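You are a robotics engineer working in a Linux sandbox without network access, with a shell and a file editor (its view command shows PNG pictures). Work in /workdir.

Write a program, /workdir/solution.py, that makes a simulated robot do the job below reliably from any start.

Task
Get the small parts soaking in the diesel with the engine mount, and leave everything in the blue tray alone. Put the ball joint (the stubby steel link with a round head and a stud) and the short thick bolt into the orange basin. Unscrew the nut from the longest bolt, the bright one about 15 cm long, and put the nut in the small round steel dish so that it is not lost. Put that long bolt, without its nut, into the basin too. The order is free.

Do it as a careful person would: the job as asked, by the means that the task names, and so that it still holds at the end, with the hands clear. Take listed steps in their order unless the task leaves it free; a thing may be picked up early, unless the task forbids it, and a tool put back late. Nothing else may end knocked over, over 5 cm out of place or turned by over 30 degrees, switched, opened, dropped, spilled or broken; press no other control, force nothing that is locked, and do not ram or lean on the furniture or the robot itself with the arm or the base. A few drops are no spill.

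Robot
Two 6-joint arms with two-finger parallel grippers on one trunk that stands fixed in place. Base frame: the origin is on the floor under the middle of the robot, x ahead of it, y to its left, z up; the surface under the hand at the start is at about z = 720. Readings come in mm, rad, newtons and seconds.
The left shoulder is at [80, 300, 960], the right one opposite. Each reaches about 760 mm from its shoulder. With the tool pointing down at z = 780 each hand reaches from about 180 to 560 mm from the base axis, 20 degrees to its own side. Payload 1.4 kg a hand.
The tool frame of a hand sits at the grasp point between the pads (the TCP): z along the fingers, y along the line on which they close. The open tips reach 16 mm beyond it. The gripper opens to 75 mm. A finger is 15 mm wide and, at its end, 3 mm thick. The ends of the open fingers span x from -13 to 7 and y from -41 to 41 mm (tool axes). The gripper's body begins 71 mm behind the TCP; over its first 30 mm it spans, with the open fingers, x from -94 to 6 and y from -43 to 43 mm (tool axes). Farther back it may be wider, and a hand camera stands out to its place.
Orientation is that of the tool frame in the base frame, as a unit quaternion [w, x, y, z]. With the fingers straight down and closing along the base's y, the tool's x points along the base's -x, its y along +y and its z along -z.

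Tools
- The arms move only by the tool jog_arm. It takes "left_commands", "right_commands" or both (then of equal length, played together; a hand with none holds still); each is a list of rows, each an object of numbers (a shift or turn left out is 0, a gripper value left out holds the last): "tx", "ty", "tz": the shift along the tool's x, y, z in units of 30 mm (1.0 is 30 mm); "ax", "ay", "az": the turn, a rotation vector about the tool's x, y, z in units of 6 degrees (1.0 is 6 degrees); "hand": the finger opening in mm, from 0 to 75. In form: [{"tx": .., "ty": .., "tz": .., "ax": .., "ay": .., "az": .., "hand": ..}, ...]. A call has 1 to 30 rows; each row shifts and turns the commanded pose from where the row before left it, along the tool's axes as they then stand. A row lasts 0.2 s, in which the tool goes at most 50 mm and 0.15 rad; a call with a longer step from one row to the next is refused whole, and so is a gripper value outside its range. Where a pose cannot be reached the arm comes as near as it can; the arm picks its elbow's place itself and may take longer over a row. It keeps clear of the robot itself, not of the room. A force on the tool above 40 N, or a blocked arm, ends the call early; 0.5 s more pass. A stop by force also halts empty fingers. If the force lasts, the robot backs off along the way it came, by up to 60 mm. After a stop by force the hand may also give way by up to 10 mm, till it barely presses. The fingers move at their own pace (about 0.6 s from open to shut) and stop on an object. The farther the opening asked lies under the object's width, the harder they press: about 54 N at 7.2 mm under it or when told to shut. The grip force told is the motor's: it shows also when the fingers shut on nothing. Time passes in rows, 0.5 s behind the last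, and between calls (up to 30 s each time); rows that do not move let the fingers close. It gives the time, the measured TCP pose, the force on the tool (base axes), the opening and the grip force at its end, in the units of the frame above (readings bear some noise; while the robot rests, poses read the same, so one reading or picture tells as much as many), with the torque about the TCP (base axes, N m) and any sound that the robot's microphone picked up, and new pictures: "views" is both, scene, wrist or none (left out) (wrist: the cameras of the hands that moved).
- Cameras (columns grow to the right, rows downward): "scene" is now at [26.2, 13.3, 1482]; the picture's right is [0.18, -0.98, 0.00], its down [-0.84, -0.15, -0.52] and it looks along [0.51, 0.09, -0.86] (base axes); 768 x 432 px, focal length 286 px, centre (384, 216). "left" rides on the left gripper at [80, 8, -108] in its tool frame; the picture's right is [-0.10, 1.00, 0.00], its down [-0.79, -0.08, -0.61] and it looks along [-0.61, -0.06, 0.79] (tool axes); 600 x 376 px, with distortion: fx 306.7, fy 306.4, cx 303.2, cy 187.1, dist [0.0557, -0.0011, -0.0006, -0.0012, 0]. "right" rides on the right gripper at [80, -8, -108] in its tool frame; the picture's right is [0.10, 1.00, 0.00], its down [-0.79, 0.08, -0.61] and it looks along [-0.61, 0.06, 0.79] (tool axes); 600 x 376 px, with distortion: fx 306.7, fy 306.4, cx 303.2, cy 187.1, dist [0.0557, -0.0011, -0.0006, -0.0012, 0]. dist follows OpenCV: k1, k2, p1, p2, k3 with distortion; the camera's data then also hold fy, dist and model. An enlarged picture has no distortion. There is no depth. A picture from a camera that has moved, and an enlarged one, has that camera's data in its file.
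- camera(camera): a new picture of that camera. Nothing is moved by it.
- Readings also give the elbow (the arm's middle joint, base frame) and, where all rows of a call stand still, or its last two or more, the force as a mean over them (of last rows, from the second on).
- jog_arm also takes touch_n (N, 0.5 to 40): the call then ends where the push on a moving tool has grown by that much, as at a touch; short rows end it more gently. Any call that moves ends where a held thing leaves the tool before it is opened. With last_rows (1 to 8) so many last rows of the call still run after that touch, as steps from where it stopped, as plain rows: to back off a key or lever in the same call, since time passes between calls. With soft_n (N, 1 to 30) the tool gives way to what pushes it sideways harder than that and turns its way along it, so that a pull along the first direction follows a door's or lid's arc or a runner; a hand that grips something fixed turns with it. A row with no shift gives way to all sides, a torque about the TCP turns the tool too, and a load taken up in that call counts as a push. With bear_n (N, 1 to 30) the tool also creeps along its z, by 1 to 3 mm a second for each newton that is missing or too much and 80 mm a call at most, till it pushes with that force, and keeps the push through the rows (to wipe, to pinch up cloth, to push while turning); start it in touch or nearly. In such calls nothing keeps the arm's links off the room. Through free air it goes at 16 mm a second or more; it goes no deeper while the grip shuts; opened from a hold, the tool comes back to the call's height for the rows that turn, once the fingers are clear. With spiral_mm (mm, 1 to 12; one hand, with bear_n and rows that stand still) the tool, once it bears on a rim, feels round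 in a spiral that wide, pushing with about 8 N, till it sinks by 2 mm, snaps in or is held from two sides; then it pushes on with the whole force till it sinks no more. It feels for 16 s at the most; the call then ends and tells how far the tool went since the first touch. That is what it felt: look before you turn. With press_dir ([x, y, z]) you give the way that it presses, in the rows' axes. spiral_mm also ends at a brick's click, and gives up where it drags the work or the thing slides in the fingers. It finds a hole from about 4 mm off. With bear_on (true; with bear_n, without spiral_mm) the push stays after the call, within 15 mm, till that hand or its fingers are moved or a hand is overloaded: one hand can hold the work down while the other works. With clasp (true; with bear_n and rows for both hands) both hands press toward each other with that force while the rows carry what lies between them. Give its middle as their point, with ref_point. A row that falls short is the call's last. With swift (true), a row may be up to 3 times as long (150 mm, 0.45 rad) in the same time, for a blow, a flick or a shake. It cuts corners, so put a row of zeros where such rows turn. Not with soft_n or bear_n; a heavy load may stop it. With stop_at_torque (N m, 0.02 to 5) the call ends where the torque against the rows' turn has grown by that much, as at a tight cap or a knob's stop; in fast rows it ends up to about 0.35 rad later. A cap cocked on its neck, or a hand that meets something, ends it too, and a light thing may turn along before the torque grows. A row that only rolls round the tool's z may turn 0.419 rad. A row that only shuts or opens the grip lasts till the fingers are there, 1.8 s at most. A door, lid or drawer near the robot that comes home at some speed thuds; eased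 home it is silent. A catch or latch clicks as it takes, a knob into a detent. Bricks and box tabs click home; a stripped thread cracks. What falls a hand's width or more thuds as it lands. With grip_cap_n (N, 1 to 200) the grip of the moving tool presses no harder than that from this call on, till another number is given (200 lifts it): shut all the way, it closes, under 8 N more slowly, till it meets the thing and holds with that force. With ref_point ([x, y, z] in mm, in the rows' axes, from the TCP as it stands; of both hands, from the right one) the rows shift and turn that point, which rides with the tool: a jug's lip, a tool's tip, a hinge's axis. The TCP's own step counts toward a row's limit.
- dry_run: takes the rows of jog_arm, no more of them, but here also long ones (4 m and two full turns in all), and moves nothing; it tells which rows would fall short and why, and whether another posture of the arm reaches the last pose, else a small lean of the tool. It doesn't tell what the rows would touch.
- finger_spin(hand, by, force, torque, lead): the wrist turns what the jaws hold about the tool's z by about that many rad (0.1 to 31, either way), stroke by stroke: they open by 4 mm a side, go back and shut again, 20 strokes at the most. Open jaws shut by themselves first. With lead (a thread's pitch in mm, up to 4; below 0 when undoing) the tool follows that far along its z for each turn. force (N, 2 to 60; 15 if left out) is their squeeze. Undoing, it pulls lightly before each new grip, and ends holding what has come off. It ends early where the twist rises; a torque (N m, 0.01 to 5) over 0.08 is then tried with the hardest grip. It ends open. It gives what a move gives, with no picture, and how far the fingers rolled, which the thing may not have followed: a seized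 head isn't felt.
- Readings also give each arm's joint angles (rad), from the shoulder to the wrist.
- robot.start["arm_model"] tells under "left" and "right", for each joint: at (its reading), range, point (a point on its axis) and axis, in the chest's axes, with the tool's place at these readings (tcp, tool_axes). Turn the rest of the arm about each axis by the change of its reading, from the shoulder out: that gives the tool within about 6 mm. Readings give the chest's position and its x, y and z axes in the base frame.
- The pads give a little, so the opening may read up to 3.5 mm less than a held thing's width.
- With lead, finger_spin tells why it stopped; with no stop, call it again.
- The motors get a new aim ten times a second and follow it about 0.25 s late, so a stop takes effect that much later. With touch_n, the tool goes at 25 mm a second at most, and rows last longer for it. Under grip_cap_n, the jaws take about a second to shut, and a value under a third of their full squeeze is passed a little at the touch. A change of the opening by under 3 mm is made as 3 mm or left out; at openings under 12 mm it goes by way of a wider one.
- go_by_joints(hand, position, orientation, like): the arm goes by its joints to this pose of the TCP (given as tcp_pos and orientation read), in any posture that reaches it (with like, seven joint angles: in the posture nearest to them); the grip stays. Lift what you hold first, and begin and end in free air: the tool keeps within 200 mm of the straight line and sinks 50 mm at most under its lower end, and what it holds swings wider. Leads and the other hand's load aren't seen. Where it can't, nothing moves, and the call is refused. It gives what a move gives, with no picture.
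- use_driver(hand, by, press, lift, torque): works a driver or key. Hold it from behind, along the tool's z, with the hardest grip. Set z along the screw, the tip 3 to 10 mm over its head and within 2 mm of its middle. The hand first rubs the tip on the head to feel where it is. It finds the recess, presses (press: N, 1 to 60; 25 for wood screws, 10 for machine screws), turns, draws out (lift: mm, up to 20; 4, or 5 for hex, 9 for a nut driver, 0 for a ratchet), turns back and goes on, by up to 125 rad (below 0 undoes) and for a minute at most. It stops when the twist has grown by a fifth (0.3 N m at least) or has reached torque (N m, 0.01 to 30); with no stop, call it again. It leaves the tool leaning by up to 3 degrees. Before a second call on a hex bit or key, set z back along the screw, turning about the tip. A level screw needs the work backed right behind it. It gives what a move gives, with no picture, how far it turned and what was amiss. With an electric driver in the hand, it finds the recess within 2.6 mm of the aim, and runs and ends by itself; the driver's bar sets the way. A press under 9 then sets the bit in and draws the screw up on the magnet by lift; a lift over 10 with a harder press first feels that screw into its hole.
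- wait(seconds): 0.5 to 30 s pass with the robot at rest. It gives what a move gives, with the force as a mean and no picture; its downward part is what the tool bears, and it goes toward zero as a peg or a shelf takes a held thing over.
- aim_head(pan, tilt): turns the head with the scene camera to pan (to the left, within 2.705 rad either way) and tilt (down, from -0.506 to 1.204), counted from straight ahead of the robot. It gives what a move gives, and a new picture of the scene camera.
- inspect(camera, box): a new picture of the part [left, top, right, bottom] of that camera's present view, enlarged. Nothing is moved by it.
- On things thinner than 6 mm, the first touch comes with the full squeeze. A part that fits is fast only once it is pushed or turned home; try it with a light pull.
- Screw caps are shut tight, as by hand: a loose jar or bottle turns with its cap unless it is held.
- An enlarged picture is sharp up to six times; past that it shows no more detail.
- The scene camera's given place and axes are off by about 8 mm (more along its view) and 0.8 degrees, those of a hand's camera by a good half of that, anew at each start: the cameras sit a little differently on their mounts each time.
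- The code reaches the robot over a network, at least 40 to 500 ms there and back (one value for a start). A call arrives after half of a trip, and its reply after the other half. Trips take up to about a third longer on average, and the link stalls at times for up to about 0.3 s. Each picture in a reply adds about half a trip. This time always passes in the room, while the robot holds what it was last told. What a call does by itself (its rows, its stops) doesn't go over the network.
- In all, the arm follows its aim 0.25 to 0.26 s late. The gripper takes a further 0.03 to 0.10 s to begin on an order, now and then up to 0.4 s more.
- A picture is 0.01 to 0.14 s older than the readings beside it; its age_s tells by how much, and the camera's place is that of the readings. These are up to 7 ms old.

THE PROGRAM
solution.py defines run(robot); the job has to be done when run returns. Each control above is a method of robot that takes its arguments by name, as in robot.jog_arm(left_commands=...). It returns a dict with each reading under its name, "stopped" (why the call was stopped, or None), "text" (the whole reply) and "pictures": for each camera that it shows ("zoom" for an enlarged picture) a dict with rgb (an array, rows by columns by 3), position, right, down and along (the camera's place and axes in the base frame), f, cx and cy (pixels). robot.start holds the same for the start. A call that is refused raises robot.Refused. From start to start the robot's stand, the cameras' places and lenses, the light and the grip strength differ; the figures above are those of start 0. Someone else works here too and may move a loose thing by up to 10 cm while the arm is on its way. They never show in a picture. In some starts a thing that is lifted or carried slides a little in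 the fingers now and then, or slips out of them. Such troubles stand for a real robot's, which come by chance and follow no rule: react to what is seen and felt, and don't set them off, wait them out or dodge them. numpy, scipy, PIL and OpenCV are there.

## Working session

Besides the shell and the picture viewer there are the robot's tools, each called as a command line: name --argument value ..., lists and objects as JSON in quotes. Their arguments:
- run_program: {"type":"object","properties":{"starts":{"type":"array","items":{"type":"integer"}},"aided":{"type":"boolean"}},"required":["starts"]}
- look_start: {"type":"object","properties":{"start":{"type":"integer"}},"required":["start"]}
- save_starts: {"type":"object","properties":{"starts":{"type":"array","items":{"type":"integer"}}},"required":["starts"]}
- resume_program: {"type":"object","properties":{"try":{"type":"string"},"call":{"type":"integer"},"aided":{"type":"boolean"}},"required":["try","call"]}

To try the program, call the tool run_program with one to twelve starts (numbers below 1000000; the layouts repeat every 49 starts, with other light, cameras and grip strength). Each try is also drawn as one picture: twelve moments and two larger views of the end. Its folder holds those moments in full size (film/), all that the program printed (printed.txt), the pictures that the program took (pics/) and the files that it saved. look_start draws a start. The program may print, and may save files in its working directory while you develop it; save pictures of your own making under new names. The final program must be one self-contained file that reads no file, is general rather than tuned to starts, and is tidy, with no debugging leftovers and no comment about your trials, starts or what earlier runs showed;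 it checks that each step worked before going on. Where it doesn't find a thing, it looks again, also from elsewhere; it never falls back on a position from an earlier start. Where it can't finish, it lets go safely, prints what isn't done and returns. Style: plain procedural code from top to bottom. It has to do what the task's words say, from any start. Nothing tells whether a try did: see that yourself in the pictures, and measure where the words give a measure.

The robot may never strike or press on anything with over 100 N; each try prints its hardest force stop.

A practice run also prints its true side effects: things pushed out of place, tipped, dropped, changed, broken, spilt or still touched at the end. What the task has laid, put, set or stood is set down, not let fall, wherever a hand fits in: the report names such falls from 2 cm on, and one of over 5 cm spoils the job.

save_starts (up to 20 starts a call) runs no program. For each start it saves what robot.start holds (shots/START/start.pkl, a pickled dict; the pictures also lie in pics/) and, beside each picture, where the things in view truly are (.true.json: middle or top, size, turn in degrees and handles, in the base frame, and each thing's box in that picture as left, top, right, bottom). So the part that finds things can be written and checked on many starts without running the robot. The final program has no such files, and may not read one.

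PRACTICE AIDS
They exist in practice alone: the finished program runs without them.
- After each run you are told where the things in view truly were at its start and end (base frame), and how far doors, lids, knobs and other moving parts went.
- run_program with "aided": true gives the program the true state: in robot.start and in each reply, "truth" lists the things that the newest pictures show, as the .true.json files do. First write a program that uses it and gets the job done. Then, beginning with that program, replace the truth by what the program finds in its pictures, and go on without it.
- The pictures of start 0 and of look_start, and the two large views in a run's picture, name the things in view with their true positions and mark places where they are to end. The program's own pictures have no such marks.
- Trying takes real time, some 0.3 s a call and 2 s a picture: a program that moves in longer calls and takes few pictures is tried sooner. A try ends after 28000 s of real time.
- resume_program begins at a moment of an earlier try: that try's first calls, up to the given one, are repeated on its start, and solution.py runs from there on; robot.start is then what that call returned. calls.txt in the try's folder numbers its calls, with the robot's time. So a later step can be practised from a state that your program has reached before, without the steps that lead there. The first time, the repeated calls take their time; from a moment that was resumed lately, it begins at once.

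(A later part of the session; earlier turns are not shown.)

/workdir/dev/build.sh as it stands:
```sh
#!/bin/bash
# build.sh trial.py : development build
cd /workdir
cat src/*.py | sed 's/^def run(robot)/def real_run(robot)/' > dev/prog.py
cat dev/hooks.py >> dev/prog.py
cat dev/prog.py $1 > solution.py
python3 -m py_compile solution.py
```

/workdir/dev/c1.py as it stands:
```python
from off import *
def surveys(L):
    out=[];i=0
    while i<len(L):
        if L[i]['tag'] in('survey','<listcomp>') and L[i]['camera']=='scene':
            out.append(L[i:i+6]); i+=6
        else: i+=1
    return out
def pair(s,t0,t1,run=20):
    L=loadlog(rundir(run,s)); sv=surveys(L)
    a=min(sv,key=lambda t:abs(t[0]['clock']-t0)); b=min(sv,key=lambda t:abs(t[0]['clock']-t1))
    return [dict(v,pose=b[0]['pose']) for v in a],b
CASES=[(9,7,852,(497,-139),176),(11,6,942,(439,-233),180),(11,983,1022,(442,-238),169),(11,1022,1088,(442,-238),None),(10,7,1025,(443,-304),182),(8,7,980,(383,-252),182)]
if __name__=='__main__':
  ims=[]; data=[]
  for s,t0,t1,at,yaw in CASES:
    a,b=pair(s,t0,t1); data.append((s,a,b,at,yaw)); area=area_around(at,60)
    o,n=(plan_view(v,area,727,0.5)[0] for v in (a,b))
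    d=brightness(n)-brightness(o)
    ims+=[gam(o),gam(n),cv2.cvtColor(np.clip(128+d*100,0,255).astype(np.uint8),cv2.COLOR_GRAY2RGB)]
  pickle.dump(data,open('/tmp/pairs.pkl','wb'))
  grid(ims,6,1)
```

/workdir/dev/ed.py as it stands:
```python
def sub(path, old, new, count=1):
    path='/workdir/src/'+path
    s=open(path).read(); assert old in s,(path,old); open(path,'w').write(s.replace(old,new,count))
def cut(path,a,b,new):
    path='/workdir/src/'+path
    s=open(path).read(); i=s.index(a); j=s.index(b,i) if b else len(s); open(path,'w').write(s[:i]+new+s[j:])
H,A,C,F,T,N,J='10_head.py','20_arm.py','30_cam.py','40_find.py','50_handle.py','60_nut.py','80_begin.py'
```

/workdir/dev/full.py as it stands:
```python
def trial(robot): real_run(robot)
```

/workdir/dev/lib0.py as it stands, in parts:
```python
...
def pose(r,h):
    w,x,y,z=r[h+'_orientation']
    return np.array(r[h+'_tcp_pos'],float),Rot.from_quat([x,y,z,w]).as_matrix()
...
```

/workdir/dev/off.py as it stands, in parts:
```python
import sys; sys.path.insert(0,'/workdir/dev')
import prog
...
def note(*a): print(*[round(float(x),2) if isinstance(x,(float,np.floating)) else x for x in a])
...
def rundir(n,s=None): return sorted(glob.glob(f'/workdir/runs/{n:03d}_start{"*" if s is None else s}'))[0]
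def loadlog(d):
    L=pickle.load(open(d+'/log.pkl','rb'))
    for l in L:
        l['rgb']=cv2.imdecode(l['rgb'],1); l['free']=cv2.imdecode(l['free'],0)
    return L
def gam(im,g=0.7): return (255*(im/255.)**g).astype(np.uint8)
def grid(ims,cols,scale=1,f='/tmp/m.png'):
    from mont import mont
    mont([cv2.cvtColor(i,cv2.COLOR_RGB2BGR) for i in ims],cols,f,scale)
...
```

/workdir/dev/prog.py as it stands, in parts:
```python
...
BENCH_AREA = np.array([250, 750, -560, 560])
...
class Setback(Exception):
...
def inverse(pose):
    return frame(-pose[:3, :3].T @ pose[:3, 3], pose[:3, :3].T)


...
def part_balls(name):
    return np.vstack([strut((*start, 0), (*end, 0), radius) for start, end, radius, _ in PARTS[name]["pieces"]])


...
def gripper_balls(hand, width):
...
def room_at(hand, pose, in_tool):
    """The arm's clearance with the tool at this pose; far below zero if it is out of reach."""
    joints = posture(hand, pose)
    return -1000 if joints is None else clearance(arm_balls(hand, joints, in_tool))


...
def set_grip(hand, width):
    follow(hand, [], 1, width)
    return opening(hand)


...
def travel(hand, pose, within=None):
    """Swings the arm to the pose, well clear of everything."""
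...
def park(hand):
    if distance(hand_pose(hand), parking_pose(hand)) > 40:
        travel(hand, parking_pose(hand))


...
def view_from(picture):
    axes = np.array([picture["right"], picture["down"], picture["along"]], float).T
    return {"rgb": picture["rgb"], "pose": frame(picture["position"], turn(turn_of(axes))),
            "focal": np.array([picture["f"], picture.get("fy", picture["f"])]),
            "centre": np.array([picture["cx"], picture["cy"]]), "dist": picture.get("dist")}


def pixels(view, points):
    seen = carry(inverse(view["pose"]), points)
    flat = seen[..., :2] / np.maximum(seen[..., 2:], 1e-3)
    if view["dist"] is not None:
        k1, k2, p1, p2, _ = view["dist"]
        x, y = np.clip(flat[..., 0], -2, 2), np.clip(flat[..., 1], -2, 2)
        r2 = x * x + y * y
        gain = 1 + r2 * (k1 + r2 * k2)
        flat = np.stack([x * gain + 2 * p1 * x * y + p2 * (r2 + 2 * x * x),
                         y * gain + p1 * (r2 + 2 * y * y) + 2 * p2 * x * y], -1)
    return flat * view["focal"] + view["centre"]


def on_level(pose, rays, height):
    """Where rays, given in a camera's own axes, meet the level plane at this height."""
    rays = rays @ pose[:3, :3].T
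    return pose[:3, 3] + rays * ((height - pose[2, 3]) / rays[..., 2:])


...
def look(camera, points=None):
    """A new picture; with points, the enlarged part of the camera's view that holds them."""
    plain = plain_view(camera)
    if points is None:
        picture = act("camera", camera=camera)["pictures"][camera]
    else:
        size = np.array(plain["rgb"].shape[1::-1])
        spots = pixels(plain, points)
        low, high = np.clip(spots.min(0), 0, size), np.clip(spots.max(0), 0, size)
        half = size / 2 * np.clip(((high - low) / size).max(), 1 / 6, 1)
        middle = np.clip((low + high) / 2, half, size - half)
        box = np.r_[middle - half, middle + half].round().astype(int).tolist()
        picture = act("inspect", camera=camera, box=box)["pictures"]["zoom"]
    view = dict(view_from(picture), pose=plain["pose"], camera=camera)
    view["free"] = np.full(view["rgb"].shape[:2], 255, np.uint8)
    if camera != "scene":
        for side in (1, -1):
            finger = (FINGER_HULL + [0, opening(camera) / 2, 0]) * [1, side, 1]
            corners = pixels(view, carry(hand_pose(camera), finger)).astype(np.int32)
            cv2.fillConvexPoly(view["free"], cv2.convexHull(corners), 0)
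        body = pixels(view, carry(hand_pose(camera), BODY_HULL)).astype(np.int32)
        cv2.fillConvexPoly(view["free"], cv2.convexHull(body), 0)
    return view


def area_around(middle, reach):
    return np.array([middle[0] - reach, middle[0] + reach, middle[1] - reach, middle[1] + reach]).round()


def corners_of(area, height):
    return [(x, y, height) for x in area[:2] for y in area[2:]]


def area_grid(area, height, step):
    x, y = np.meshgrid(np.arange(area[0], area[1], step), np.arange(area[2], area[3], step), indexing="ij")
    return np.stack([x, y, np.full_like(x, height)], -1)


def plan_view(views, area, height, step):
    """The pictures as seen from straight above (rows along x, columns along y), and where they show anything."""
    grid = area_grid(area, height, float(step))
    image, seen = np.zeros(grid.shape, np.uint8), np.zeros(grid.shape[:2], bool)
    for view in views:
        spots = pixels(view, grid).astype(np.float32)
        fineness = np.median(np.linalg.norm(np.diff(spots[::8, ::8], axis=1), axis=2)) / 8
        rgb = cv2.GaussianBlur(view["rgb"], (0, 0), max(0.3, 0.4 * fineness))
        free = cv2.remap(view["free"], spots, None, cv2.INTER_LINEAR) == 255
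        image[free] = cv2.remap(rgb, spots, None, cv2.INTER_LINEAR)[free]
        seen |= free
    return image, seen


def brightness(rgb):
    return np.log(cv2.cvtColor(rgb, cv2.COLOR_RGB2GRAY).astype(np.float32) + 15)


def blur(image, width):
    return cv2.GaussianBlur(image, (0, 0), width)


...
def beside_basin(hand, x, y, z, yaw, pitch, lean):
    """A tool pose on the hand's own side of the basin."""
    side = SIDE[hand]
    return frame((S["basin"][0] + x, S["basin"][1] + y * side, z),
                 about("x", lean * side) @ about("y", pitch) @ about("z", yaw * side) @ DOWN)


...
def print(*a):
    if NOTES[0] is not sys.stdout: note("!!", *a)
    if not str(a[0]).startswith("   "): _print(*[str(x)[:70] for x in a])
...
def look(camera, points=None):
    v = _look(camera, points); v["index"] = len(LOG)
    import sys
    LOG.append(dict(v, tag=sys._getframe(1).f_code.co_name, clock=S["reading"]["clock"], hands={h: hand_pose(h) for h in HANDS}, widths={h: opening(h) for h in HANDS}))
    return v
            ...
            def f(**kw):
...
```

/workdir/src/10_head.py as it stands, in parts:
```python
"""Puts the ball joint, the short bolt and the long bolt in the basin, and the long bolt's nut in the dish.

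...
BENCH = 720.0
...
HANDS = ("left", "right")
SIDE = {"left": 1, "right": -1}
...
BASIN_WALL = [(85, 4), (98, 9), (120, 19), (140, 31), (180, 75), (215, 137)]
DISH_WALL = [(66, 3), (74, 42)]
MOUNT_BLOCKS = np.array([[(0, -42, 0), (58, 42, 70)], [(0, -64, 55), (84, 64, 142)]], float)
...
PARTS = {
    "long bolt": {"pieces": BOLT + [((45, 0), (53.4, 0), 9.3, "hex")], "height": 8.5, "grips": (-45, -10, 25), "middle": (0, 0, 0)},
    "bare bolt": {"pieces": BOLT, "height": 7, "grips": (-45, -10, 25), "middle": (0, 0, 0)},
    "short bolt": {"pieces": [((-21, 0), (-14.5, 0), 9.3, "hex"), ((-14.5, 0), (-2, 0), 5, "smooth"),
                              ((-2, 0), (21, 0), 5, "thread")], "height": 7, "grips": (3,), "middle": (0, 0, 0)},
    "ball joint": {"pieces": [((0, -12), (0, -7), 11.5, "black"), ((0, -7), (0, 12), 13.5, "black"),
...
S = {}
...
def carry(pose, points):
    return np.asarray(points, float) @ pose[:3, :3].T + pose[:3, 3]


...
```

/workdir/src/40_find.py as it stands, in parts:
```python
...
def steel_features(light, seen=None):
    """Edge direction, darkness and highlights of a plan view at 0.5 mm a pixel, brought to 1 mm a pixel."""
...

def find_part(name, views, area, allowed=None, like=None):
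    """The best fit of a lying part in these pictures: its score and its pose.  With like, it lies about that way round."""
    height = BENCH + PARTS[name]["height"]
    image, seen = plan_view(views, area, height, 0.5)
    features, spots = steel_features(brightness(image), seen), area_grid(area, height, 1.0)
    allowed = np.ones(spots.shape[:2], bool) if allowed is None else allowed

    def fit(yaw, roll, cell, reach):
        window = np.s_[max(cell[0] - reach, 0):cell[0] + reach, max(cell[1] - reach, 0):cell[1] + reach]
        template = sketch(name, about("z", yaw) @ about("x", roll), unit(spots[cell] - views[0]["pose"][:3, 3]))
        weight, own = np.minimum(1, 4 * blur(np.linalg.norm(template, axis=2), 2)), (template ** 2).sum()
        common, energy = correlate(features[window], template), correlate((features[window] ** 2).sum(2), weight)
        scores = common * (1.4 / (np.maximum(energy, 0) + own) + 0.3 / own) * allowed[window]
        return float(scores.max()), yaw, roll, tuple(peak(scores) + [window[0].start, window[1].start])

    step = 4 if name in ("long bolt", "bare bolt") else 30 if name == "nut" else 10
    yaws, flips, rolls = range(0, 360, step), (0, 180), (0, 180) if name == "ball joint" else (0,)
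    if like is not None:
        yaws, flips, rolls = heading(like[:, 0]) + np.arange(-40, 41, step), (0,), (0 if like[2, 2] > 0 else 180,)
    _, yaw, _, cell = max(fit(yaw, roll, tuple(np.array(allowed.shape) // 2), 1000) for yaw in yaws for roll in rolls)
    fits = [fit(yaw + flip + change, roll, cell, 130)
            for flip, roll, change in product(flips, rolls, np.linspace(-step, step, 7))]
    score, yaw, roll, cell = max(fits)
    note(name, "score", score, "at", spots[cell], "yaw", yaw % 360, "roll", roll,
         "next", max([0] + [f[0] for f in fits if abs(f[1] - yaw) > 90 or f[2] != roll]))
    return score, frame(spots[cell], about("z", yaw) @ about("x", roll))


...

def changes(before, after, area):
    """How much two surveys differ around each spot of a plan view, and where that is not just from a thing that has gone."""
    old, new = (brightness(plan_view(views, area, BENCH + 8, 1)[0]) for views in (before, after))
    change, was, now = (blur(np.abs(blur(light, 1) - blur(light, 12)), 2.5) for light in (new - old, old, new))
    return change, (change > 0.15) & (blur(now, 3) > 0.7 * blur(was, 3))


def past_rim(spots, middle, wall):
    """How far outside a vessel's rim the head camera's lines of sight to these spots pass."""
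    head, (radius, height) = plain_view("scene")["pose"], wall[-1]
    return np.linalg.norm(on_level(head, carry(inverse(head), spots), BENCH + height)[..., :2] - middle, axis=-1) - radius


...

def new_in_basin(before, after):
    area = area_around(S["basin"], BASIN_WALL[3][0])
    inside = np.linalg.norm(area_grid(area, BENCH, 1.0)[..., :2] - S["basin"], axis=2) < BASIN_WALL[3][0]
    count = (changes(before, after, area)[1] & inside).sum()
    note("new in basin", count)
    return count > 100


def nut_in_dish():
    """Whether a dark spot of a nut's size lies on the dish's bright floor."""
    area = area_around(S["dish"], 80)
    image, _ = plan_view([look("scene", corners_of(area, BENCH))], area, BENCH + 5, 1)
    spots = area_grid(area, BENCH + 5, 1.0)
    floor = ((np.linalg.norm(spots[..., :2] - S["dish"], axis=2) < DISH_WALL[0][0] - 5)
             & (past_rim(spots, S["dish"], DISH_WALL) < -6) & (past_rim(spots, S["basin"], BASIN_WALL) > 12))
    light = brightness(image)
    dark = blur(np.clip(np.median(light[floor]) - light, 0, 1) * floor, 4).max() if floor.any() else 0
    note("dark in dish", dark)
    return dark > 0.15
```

View /tmp/m.png

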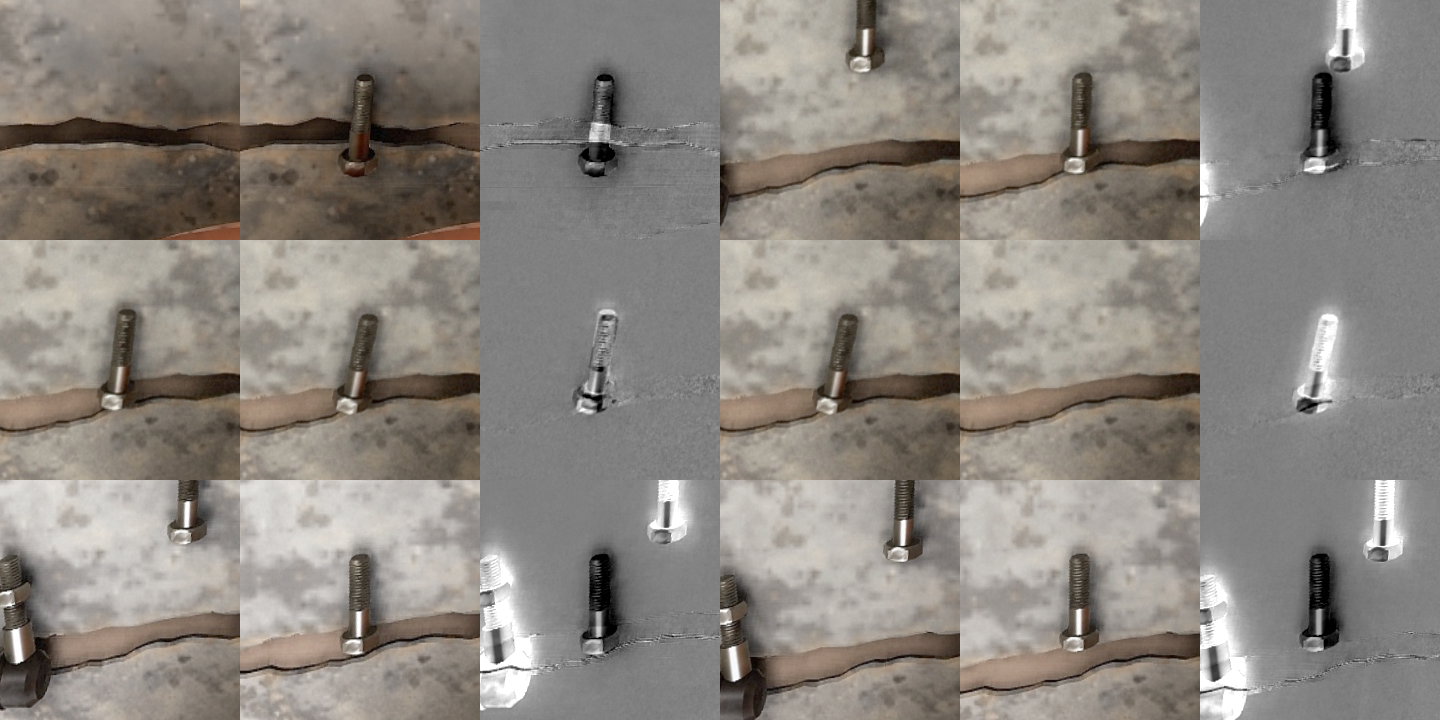

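```bash
cd /workdir; cat > /tmp/e.py <<'E'
import sys; sys.path.insert(0,'/workdir/dev')
from ed import *
cut(C,'def plan_view(','def brightness(','''def plan_view(views, area, height, step):
    """The pictures as seen from straight above (rows along x, columns along y), and where they show anything."""
    size = [len(np.arange(low, high, step)) for low, high in (area[:2], area[2:])]
    image, seen = np.zeros((*size, 3), np.uint8), np.zeros(size, bool)
    for view in views:
        lens = np.array([[view["focal"][0], 0, view["centre"][0]], [0, view["focal"][1], view["centre"][1]], [0, 0, 1]])
        to_camera = inverse(view["pose"])[:3] @ [[0, step, area[0]], [step, 0, area[2]], [0, 0, height], [0, 0, 1]]
        spots, _ = cv2.initUndistortRectifyMap(lens, np.array(view["dist"] or [0.0] * 5), np.linalg.inv(to_camera),
                                               np.eye(3), size[::-1], cv2.CV_32FC2)
        depth = to_camera[2, 0] * np.arange(size[1]) + to_camera[2, 1] * np.arange(size[0])[:, None] + to_camera[2, 2]
        free = (cv2.remap(view["free"], spots, None, cv2.INTER_LINEAR) == 255) & (depth > 1)
        if free.any():
            fineness = step * view["focal"][0] / np.median(depth[free][::50])
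            rgb = blur(view["rgb"], max(0.3, 0.4 * fineness))
            image[free] = cv2.remap(rgb, spots, None, cv2.INTER_LINEAR)[free]
            seen |= free
    return image, seen


''')
E
cp dev/prog.py /tmp/oldprog.py; python3 /tmp/e.py; dev/build.sh dev/full.py; cat > dev/c2.py <<'E'
from off import *
sys.path.insert(0,'/tmp'); import oldprog
L=loadlog(rundir(20,9))
for l in L[:60:3]+L[-20::3]:
    t=time.time(); a,sa=plan_view([l],BENCH_AREA,720,1); t1=time.time(); b,sb=oldprog.plan_view([l],BENCH_AREA,720,1); t2=time.time()
    m=sa&sb
    print(l['camera'],l['tag'],type(l['dist']),sa.sum(),sb.sum(),(sa!=sb).sum(),np.abs(a.astype(int)-b)[m].mean().round(2) if m.any() else None,round(t1-t,3),round(t2-t1,3))
E
python3 dev/c2.py
```

```text
scene find_basin <class 'NoneType'> 560000 560000 0 0.0 0.075 0.165
scene survey <class 'NoneType'> 109564 109564 0 0.13 0.029 0.074
scene survey <class 'NoneType'> 109185 109185 0 0.09 0.028 0.07
left fingertip_shift <class 'NoneType'> 25155 25155 0 0.13 0.022 0.061Traceback (most recent call last):
  File "/workdir/dev/c2.py", line 5, in <module>
    t=time.time(); a,sa=plan_view([l],BENCH_AREA,720,1); t1=time.time(); b,sb=oldprog.plan_view([l],BENCH_AREA,720,1); t2=time.time()
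                        ~~~~~~~~~^^^^^^^^^^^^^^^^^^^^^^
  File "/workdir/dev/prog.py", line 495, in plan_view
    spots, _ = cv2.initUndistortRectifyMap(lens, np.array(view["dist"] or [0.0] * 5), np.linalg.inv(to_camera),
                                                          ^^^^^^^^^^^^^^^^^^^^^^^^^
ValueError: The truth value of an array with more than one element is ambiguous. Use a.any() or a.all()
```

```bash
cd /workdir; cat > /tmp/e.py <<'E'
import sys; sys.path.insert(0,'/workdir/dev')
from ed import *
cut(C,'def plan_view(','def brightness(','''def plan_view(views, area, height, step):
    """The pictures as seen from straight above (rows along x, columns along y), and where they show anything."""
    x, y = np.ogrid[area[0]:area[1]:step, area[2]:area[3]:step]
    image, seen = np.zeros((x.size, y.size, 3), np.uint8), np.zeros((x.size, y.size), bool)
    for view in views:
        (fx, fy), (cx, cy), (along, eye) = view["focal"], view["centre"], view["pose"][:3, 2:].T
        to_camera = inverse(view["pose"])[:3] @ [[0, step, area[0]], [step, 0, area[2]], [0, 0, height], [0, 0, 1]]
        spots, _ = cv2.initUndistortRectifyMap(np.array([[fx, 0, cx], [0, fy, cy], [0, 0, 1]]), view["dist"],
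                                               np.linalg.inv(to_camera), np.eye(3), seen.shape[::-1], cv2.CV_32FC2)
        depth = along[0] * x + (along[1] * y + along[2] * height - along @ eye)
        free = (cv2.remap(view["free"], spots, None, cv2.INTER_LINEAR) == 255) & (depth > 0.4 * np.hypot(x - eye[0], y - eye[1]))
        if free.any():
            rgb = blur(view["rgb"], max(0.3, 0.4 * step * fx / np.median(depth[free][::50])))
            image[free] = cv2.remap(rgb, spots, None, cv2.INTER_LINEAR)[free]
            seen |= free
    return image, seen


''')
sub(C,'"dist": picture.get("dist")}','"dist": np.array(picture.get("dist") or np.zeros(5), float)}')
sub(C,'''    if view["dist"] is not None:
        k1, k2, p1, p2, _ = view["dist"]
        x, y = np.clip(flat[..., 0], -2, 2), np.clip(flat[..., 1], -2, 2)
        r2 = x * x + y * y
        gain = 1 + r2 * (k1 + r2 * k2)
        flat = np.stack([x * gain + 2 * p1 * x * y + p2 * (r2 + 2 * x * x),
                         y * gain + p1 * (r2 + 2 * y * y) + 2 * p2 * x * y], -1)
''','''    if view["dist"] is not None:
        k1, k2, p1, p2, _ = view["dist"]
        x, y = np.clip(flat[..., 0], -2, 2), np.clip(flat[..., 1], -2, 2)
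        r2 = x * x + y * y
        gain = 1 + r2 * (k1 + r2 * k2)
        flat = np.stack([x * gain + 2 * p1 * x * y + p2 * (r2 + 2 * x * x),
                         y * gain + p1 * (r2 + 2 * y * y) + 2 * p2 * x * y], -1)
''')
sub(C,'"dist": np.array(picture.get("dist") or np.zeros(5), float)}','"dist": picture.get("dist")}')
E
python3 /tmp/e.py; dev/build.sh dev/full.py; python3 dev/c2.py; python3 - <<'E'
import pickle
st=pickle.load(open('/workdir/shots/0/start.pkl','rb'))
for k,v in st['pictures'].items(): print(k,{a:type(b) for a,b in v.items()})
E
```

```text
scene find_basin <class 'NoneType'> 560000 560000 0 0.0 0.075 0.175
scene survey <class 'NoneType'> 109564 109564 0 0.13 0.038 0.076
scene survey <class 'NoneType'> 109185 109185 0 0.09 0.035 0.073
left fingertip_shift <class 'NoneType'> 25155 25155 0 0.13 0.034 0.069
left calibrate <class 'numpy.ndarray'> 145073 145073 0 0.12 0.035 0.135
left calibrate <class 'numpy.ndarray'> 90746 90746 0 0.37 0.032 0.102
right calibrate <class 'numpy.ndarray'> 110626 110626 0 0.3 0.032 0.093
right fingertip_shift <class 'NoneType'> 36165 36165 0 13.2 0.029 0.112
right calibrate <class 'numpy.ndarray'> 198172 198172 0 0.0 0.037 0.154
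scene find_basin <class 'NoneType'> 170281 170281 0 0.29 0.04 0.075
scene survey <class 'NoneType'> 109293 109293 0 0.14 0.034 0.075
scene survey <class 'NoneType'> 110734 110734 0 0.16 0.036 0.07
right hand_over <class 'numpy.ndarray'> 49710 49694 16 0.49 0.033 0.114
scene unscrew <class 'NoneType'> 140451 140451 0 0.12 0.04 0.079
left find_dish <class 'numpy.ndarray'> 32049 32045 4 0.86 0.032 0.13
scene find_basin <class 'NoneType'> 560000 560000 0 0.0 0.064 0.105
scene find_basin <class 'NoneType'> 170281 170281 0 0.31 0.036 0.074
scene survey <class 'NoneType'> 109293 109293 0 0.14 0.036 0.066
scene survey <class 'NoneType'> 110734 110734 0 0.15 0.033 0.068
scene find_basin <class 'NoneType'> 560000 560000 0 0.0 0.058 0.094
scene survey <class 'NoneType'> 109503 109503 0 0.09 0.036 0.07
right take <class 'numpy.ndarray'> 246394 246384 10 0.0 0.044 0.112
right work <class 'numpy.ndarray'> 210725 210725 0 0.0 0.046 0.13
scene find_dish <class 'NoneType'> 186706 186706 0 0.19 0.04 0.079
scene survey <class 'NoneType'> 108435 108435 0 0.19 0.034 0.071
scene survey <class 'NoneType'> 107185 107185 0 0.08 0.035 0.068
left work <class 'numpy.ndarray'> 107304 107304 0 0.1 0.033 0.116
scene {'position': <class 'numpy.ndarray'>, 'right': <class 'numpy.ndarray'>, 'down': <class 'numpy.ndarray'>, 'along': <class 'numpy.ndarray'>, 'f': <class 'float'>, 'cx': <class 'float'>, 'cy': <class 'float'>, 'age_s': <class 'float'>, 'rgb': <class 'numpy.ndarray'>}
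right {'position': <class 'numpy.ndarray'>, 'right': <class 'numpy.ndarray'>, 'down': <class 'numpy.ndarray'>, 'along': <class 'numpy.ndarray'>, 'f': <class 'float'>, 'cx': <class 'float'>, 'cy': <class 'float'>, 'fy': <class 'float'>, 'dist': <class 'numpy.ndarray'>, 'model': <class 'str'>, 'age_s': <class 'float'>, 'rgb': <class 'numpy.ndarray'>}
left {'position': <class 'numpy.ndarray'>, 'right': <class 'numpy.ndarray'>, 'down': <class 'numpy.ndarray'>, 'along': <class 'numpy.ndarray'>, 'f': <class 'float'>, 'cx': <class 'float'>, 'cy': <class 'float'>, 'fy': <class 'float'>, 'dist': <class 'numpy.ndarray'>, 'model': <class 'str'>, 'age_s': <class 'float'>, 'rgb': <class 'numpy.ndarray'>}
```

```bash
cd /workdir; cat > /tmp/e.py <<'E'
import sys; sys.path.insert(0,'/workdir/dev')
from ed import *
sub(H,'DISH_WALL = [(66, 3), (74, 42)]','DISH_WALL = [(65, 13), (74, 42)]')
sub(H,'"height": 7, "grips": (3,)','"height": 7, "grips": (3, 13)')
sub(F,'def find_part(name, views, area, allowed=None, like=None):','def find_part(name, views, area, heed, like=None):')
sub(F,'''    """The best fit of a lying part in these pictures: its score and its pose.  With like, it lies about that way round."""''',
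'''    """The best fit of a lying part in these pictures: its score and its pose.

    Each spot of the area counts as much as heed says.  With like, the part lies about that way round.
    """''')
sub(F,'''    features, spots = steel_features(brightness(image), seen), area_grid(area, height, 1.0)
    allowed = np.ones(spots.shape[:2], bool) if allowed is None else allowed
''','''    features, spots = steel_features(brightness(image), seen), area_grid(area, height, 1.0)
    features *= np.atleast_3d(heed)
''')
sub(F,' * allowed[window]\n','\n')
sub(F,'np.array(allowed.shape) // 2','np.array(spots.shape[:2]) // 2')
cut(F,'def changes(','def past_rim(','''def changes(before, after, area):
    """How much two surveys differ around each spot of a plan view, and where that is not just from a thing that has gone."""
    old, new = (brightness(plan_view(views, area, BENCH + 8, 1)[0]) for views in (before, after))
    change, was, now = (blur(np.abs(blur(light, 1) - blur(light, 12)), 2.5) for light in (new - old, old, new))
    return change, (change > 0.15) & (blur(now, 3) > 0.7 * blur(was, 3))


''')
E
python3 /tmp/e.py; dev/build.sh dev/full.py; cat > dev/c3.py <<'E'
from off import *
data=pickle.load(open('/tmp/pairs.pkl','rb')); ims=[]
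for s,a,b,at,yaw in data:
    area=area_around(at,90)
    old, new = (brightness(plan_view(views, area, BENCH + 8, 1)[0]) for views in (a,b))
    change,isnew=changes(a,b,area)
    d=np.abs(blur(new-old,1)-blur(new-old,25))
    w1=np.clip(change/0.2,0,1)
    w2=np.clip(blur(cv2.dilate(d,np.ones((5,5))),1)/0.15-1,0,1)
    nw=cv2.dilate(isnew.astype(np.uint8),np.ones((9,9)))
    print('---',s,at,yaw)
    for w in (1,w1,w2,w2*nw,nw): find_part('short bolt',b,area,w)
    g=lambda w:cv2.cvtColor((np.clip(w,0,1)*255).astype(np.uint8),cv2.COLOR_GRAY2RGB)
    ims+=[gam(plan_view(b,area,728,1)[0]),g(w1),g(w2),g(nw)]
grid(ims,8,1)
E
python3 dev/c3.py
```

```text
--- 9 (497, -139) 176
short bolt score 0.61 at [ 505. -208.  727.] yaw 90.0 roll 0 next 0.5
short bolt score 0.46 at [ 498. -139.  727.] yaw 170.0 roll 0 next 0.38
short bolt score 0.44 at [ 497. -139.  727.] yaw 170.0 roll 0 next 0.37
short bolt score 0.44 at [ 498. -139.  727.] yaw 170.0 roll 0 next 0.37
short bolt score 0.41 at [ 498. -139.  727.] yaw 170.0 roll 0 next 0.35
--- 11 (439, -233) 180
short bolt score 0.8 at [ 439. -233.  727.] yaw 176.67 roll 0 next 0.52
short bolt score 0.8 at [ 439. -233.  727.] yaw 176.67 roll 0 next 0.51
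short bolt score 0.77 at [ 439. -233.  727.] yaw 176.67 roll 0 next 0.48
short bolt score 0.77 at [ 439. -233.  727.] yaw 176.67 roll 0 next 0.48
short bolt score 0.78 at [ 439. -233.  727.] yaw 176.67 roll 0 next 0.5
--- 11 (442, -238) 169
short bolt score 0.78 at [ 442. -238.  727.] yaw 166.67 roll 0 next 0.5
short bolt score 0.66 at [ 443. -238.  727.] yaw 166.67 roll 0 next 0.4
short bolt score 0.62 at [ 443. -238.  727.] yaw 166.67 roll 0 next 0.38
short bolt score 0.61 at [ 443. -238.  727.] yaw 166.67 roll 0 next 0.38
short bolt score 0.64 at [ 442. -238.  727.] yaw 166.67 roll 0 next 0.45
--- 11 (442, -238) None
short bolt score 0.59 at [ 455. -206.  727.] yaw 90.0 roll 0 next 0.57
short bolt score 0.44 at [ 460. -240.  727.] yaw 103.33 roll 0 next 0.42
short bolt score 0.44 at [ 458. -232.  727.] yaw 283.33 roll 0 next 0.43
short bolt score 0.26 at [ 459. -235.  727.] yaw 283.33 roll 0 next 0.26
short bolt score 0.31 at [ 460. -237.  727.] yaw 283.33 roll 0 next 0.3
--- 10 (443, -304) 182
short bolt score 0.81 at [ 444. -304.  727.] yaw 176.67 roll 0 next 0.51
short bolt score 0.81 at [ 444. -304.  727.] yaw 176.67 roll 0 next 0.51
short bolt score 0.78 at [ 444. -304.  727.] yaw 176.67 roll 0 next 0.48
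short bolt score 0.78 at [ 444. -304.  727.] yaw 176.67 roll 0 next 0.48
short bolt score 0.79 at [ 444. -304.  727.] yaw 176.67 roll 0 next 0.49
--- 8 (383, -252) 182
short bolt score 0.86 at [ 383. -252.  727.] yaw 176.67 roll 0 next 0.53
short bolt score 0.87 at [ 383. -252.  727.] yaw 176.67 roll 0 next 0.53
short bolt score 0.84 at [ 383. -252.  727.] yaw 176.67 roll 0 next 0.52
short bolt score 0.84 at [ 383. -252.  727.] yaw 176.67 roll 0 next 0.52
short bolt score 0.86 at [ 383. -252.  727.] yaw 176.67 roll 0 next 0.52
```

View /tmp/m.png

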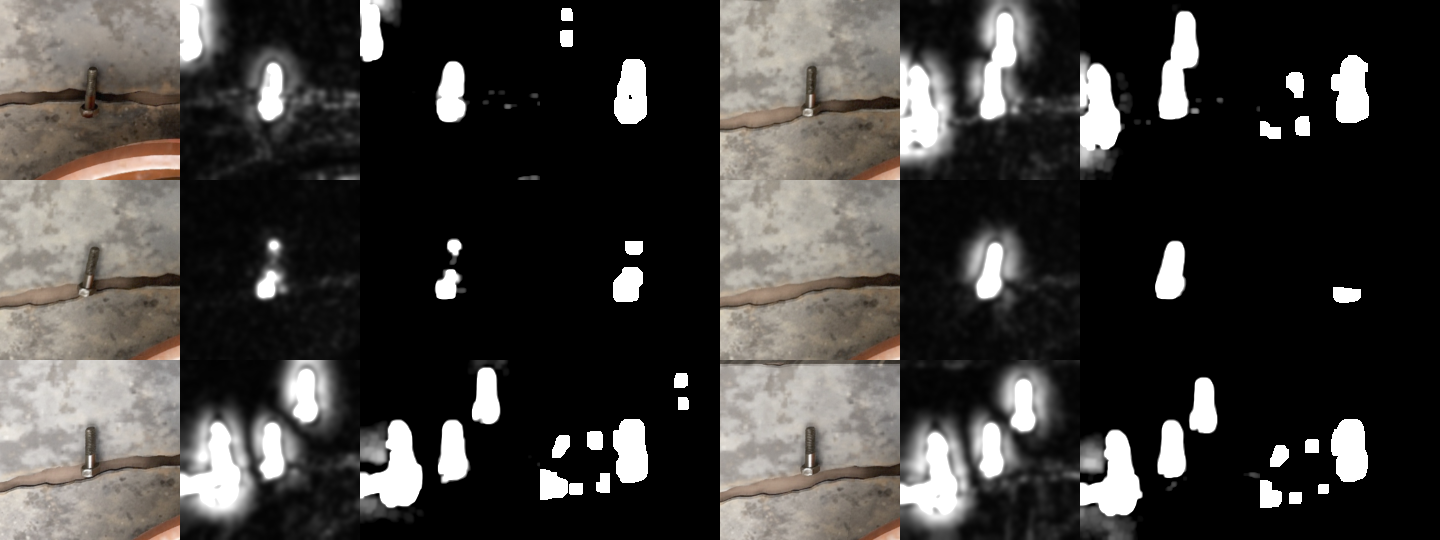

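```bash
cd /workdir; cat > /tmp/e.py <<'E'
import sys; sys.path.insert(0,'/workdir/dev')
from ed import *
cut(F,'def past_rim(','def new_in_basin(','''def past_rim(eye, spots, middle, wall):
    """How far outside a vessel's rim the lines of sight from a camera to these spots pass."""
    radius, height = wall[-1]
    return np.linalg.norm(on_level(eye, carry(inverse(eye), spots), BENCH + height)[..., :2] - middle, axis=-1) - radius


def open_bench(view, area):
    """Where in a plan view a camera sees the bench itself, and not the vessels."""
    spots = area_grid(area, BENCH + 8, 1.0)
    return ((past_rim(view["pose"], spots, S["basin"], BASIN_WALL) > 6) & (past_rim(view["pose"], spots, S["dish"], DISH_WALL) > 6)
            & (np.linalg.norm(spots[..., :2] - S["dish"], axis=-1) > DISH_WALL[-1][0]))


def locate(name, tiles):
    """The pose of a part on the bench, or None.  One that has left its first place is sought where something is new."""
    change, new = changes(S["first survey"], tiles, BENCH_AREA)
    first = S["first place"].get(name)
    if first is not None:
        if change[np.linalg.norm(area_grid(BENCH_AREA, BENCH, 1.0) - first[:3, 3], axis=2) < 30].max() < 0.15:
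            return first
    heed = cv2.dilate((new & open_bench(tiles[0], BENCH_AREA)).astype(np.uint8), np.ones((9, 9)))
    score, lying = find_part(name, tiles, BENCH_AREA, heed) if heed.any() else (0, None)
    return lying if score > 0.35 else None


def search_with_hands(name):
    """Looks for a part with the hands' cameras, from either side of the basin."""
    for hand in HANDS:
        pose = beside_basin(hand, -200, 340, 930, 35, 0, 0)
        if room_at(hand, pose, gripper_balls(hand, 75)) > 35:
            set_grip(hand, 75)
            travel(hand, pose)
            view, area = look(hand), area_around(S["basin"] + [-110, 300 * SIDE[hand]], 200)
            park(hand)
            score, lying = find_part(name, [view], area, open_bench(view, area))
            if score > (0.5 if name == "ball joint" else 0.7):
                return lying
    return None


''')
cut(F,'def nut_in_dish(',None,'''def nut_in_dish():
    """Whether a dark spot of a nut's size lies on the dish's bright floor."""
    area, (radius, height) = area_around(S["dish"], 80), DISH_WALL[0]
    view, spots = look("scene", corners_of(area, BENCH)), area_grid(area, BENCH + height, 1.0)
    floor = ((np.linalg.norm(spots[..., :2] - S["dish"], axis=2) < radius - 5)
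             & (past_rim(view["pose"], spots, S["dish"], DISH_WALL) < -6) & (past_rim(view["pose"], spots, S["basin"], BASIN_WALL) > 12))
    light = brightness(plan_view([view], area, BENCH + height, 1)[0])
    dark = blur(np.clip(np.median(light[floor]) - light, 0, 1) * floor, 4).max() if floor.any() else 0
    note("dark in dish", dark)
    return dark > 0.15


''')
E
python3 /tmp/e.py; dev/build.sh dev/full.py; cat > dev/c4.py <<'E'
from c1 import *
import resource
for s in (0,2,5,8,10,13):
    d=rundir(20,s); L=loadlog(d); sv=surveys(L); f=sorted(glob.glob(d+'/S_s*.pkl'),key=lambda f:int(f.split('_s')[-1][:-4]))[-1]
    S.update(pickle.load(open(f,'rb'))); b=sv[-1]; a=[dict(v,pose=b[0]['pose']) for v in sv[0]]
    S['first survey']=a; S['first place']={}; print('---',s)
    for n in PARTS:
        t=time.time(); locate(n,b); 
    for l in L:
        if l['tag']=='nut_in_dish':
            prog.look=lambda *x:l; nut_in_dish(); break
    l=[l for l in L if l['tag']=='find_dish'][0]; prog.look=lambda *x:dict(l,pose=b[0]['pose']); nut_in_dish()
    print(resource.getrusage(0).ru_maxrss/1e3)
E
time python3 dev/c4.py
```

```text
--- 0
long bolt score 0.48 at [ 290.  -376.   728.5] yaw 90.67 roll 0 next 0.46
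bare bolt score 0.51 at [ 290. -400.  727.] yaw 269.33 roll 0 next 0.51
short bolt score 0.58 at [291. 165. 727.] yaw 270.0 roll 0 next 0.53
ball joint score 0.29 at [295. 246. 731.] yaw 6.67 roll 0 next 0.26
nut score 0.4 at [293. 277. 725.] yaw 50.0 roll 0 next 0.4
dark in dish 0.84
dark in dish 0.15
470.864
--- 2
long bolt score 0.49 at [291.  313.  728.5] yaw 268.0 roll 0 next 0.48
bare bolt score 0.53 at [290. 261. 727.] yaw 270.67 roll 0 next 0.51
short bolt score 0.6 at [291. 310. 727.] yaw 266.67 roll 0 next 0.54
ball joint score 0.32 at [298. 362. 731.] yaw 260.0 roll 0 next 0.26
nut score 0.36 at [293. 326. 725.] yaw 110.0 roll 0 next 0.36
dark in dish 0.85
dark in dish 0.36
627.908
--- 5
long bolt score 0.24 at [ 476.  -327.   728.5] yaw 101.33 roll 0 next 0.24
bare bolt score 0.25 at [ 481. -347.  727.] yaw 281.33 roll 0 next 0.24
short bolt score 0.48 at [ 475. -327.  727.] yaw 290.0 roll 0 next 0.47
ball joint score 0.17 at [ 469. -348.  731.] yaw 180.0 roll 180 next 0.17
nut score 0.31 at [341. 213. 725.] yaw 10.0 roll 0 next 0.31
dark in dish 0.82
dark in dish 0.22
651.728
--- 8
long bolt score 0.47 at [290.  362.  728.5] yaw 269.33 roll 0 next 0.46
bare bolt score 0.5 at [290. 362. 727.] yaw 269.33 roll 0 next 0.48
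short bolt score 0.58 at [ 291. -148.  727.] yaw 93.33 roll 0 next 0.52
ball joint score 0.28 at [ 297. -152.  731.] yaw 96.67 roll 180 next 0.24
nut score 0.35 at [292. 199. 725.] yaw 0.0 roll 0 next 0.35
dark in dish 0.82
dark in dish 0.29
678.792
--- 10
long bolt score 0.29 at [ 473.  -347.   728.5] yaw 97.33 roll 0 next 0.28
bare bolt score 0.29 at [ 478. -379.  727.] yaw 277.33 roll 0 next 0.29
short bolt score 0.5 at [ 476. -379.  727.] yaw 286.67 roll 0 next 0.48
ball joint score 0.18 at [ 469. -397.  731.] yaw 176.67 roll 180 next 0.17
nut score 0.29 at [341. 164. 725.] yaw 0.0 roll 0 next 0.29
dark in dish 0.84
dark in dish 0.09
744.316
--- 13
long bolt score 0.24 at [ 475.  -260.   728.5] yaw 97.33 roll 0 next 0.24
bare bolt score 0.24 at [ 479. -284.  727.] yaw 277.33 roll 0 next 0.24
short bolt score 0.48 at [ 480. -292.  727.] yaw 106.67 roll 0 next 0.46
ball joint score 0.16 at [ 489. -295.  731.] yaw 16.67 roll 0 next 0.15
nut score 0.27 at [341. 267. 725.] yaw 0.0 roll 0 next 0.27
dark in dish 0.87
dark in dish 0.33
745.072
real	9m26.908s
user	9m31.781s
sys	0m3.494s
```

```bash
cd /workdir; cat > dev/c5.py <<'E'
from c1 import *
ims=[]
for s in (0,9):
    d=rundir(20,s); L=loadlog(d); sv=surveys(L); b=sv[-1]; a=[dict(v,pose=b[0]['pose']) for v in sv[0]]
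    o,n=(plan_view(v,BENCH_AREA,728,1)[0] for v in (a,b)); d=brightness(n)-brightness(o)
    g=lambda d,k:cv2.cvtColor(np.clip(128+d*k,0,255).astype(np.uint8),cv2.COLOR_GRAY2RGB)[:400,100:900]
    ims+=[g(d,200),g(blur(d,3.5)-blur(d,30),400)]
grid(ims,2,1)
E
python3 dev/c5.py
```

```text
(no output)
```

View /tmp/m.png

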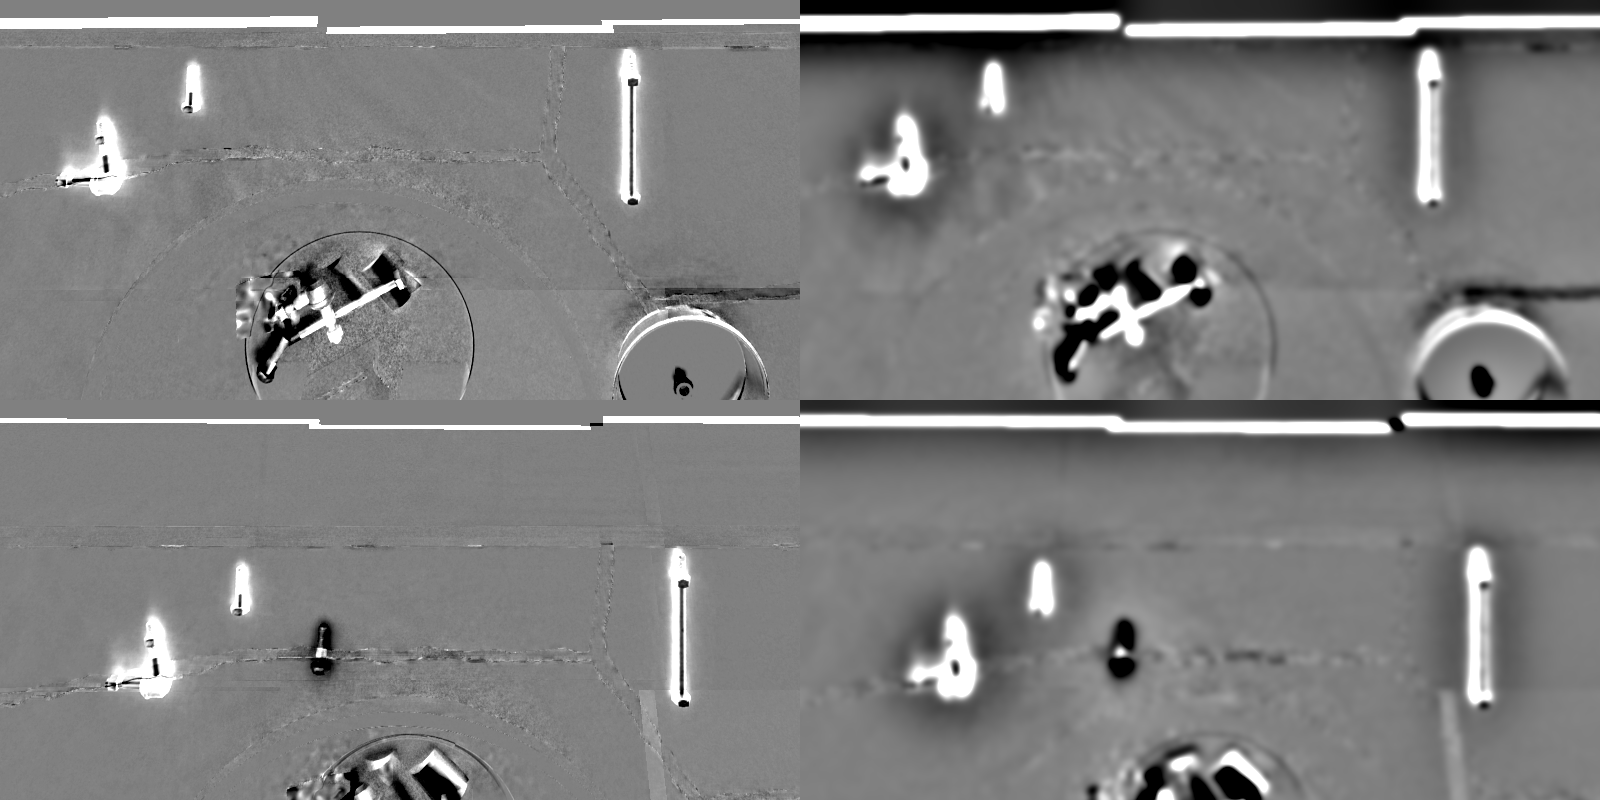

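```bash
cd /workdir; cat > /tmp/e.py <<'E'
import sys; sys.path.insert(0,'/workdir/dev')
from ed import *
sub(C,'        spots = pixels(plain, points)\n','        spots = pixels(S["lens"][camera] if camera == "scene" else plain, points)\n')
cut(F,'def changes(','def past_rim(','''def darkening(before, after, area):
    """How much darker each spot of a plan view has become between two surveys."""
    old, new = (brightness(plan_view(views, area, BENCH + 8, 1)[0]) for views in (before, after))
    return blur(old - new, 1) - np.median(old - new)


''')
cut(F,'def locate(','def search_with_hands(','''def locate(name, tiles):
    """The pose of a part on the bench, or None.  One that has left its first place is sought where something is new."""
    darker, first = darkening(S["first survey"], tiles, BENCH_AREA), S["first place"].get(name)
    spots, heed = area_grid(BENCH_AREA, BENCH + 8, 1.0), np.zeros(darker.shape, bool)
    if first is not None:
        heed = np.linalg.norm(spots - first[:3, 3], axis=2) < np.linalg.norm(part_balls(name), axis=1).max() + 15
        if blur(np.abs(darker), 2.5)[heed].max() < 0.15:
            return first
        heed &= blur(darker, 12)[heed].min() > -0.15
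    heed = (heed | (cv2.dilate(blur(darker, 5), np.ones((13, 13))) > 0.12)) & open_bench(tiles[0], BENCH_AREA)
    if not heed.any():
        return None
    low, high = spots[heed].min(0) - 20, spots[heed].max(0) + 20
    area = np.clip([low[0], high[0], low[1], high[1]], BENCH_AREA[[0, 0, 2, 2]], BENCH_AREA[[1, 1, 3, 3]]).astype(int)
    rows, columns = (slice(*(area[i:i + 2] - BENCH_AREA[i])) for i in (0, 2))
    score, lying = find_part(name, tiles, area, heed[rows, columns])
    return lying if score > 0.33 else None


''')
cut(F,'def new_in_basin(','def nut_in_dish(','''def new_in_basin(before, after):
    area = area_around(S["basin"], BASIN_WALL[3][0])
    inside = np.linalg.norm(area_grid(area, BENCH, 1.0)[..., :2] - S["basin"], axis=2) < BASIN_WALL[3][0]
    count = (blur(np.abs(darkening(before, after, area)), 2.5)[inside] > 0.25).sum()
    note("new in basin", count)
    return count > 150


''')
sub(F,'return dark > 0.15','return dark > 0.45')
E
python3 /tmp/e.py; dev/build.sh dev/full.py
```

```text
(no output)
```

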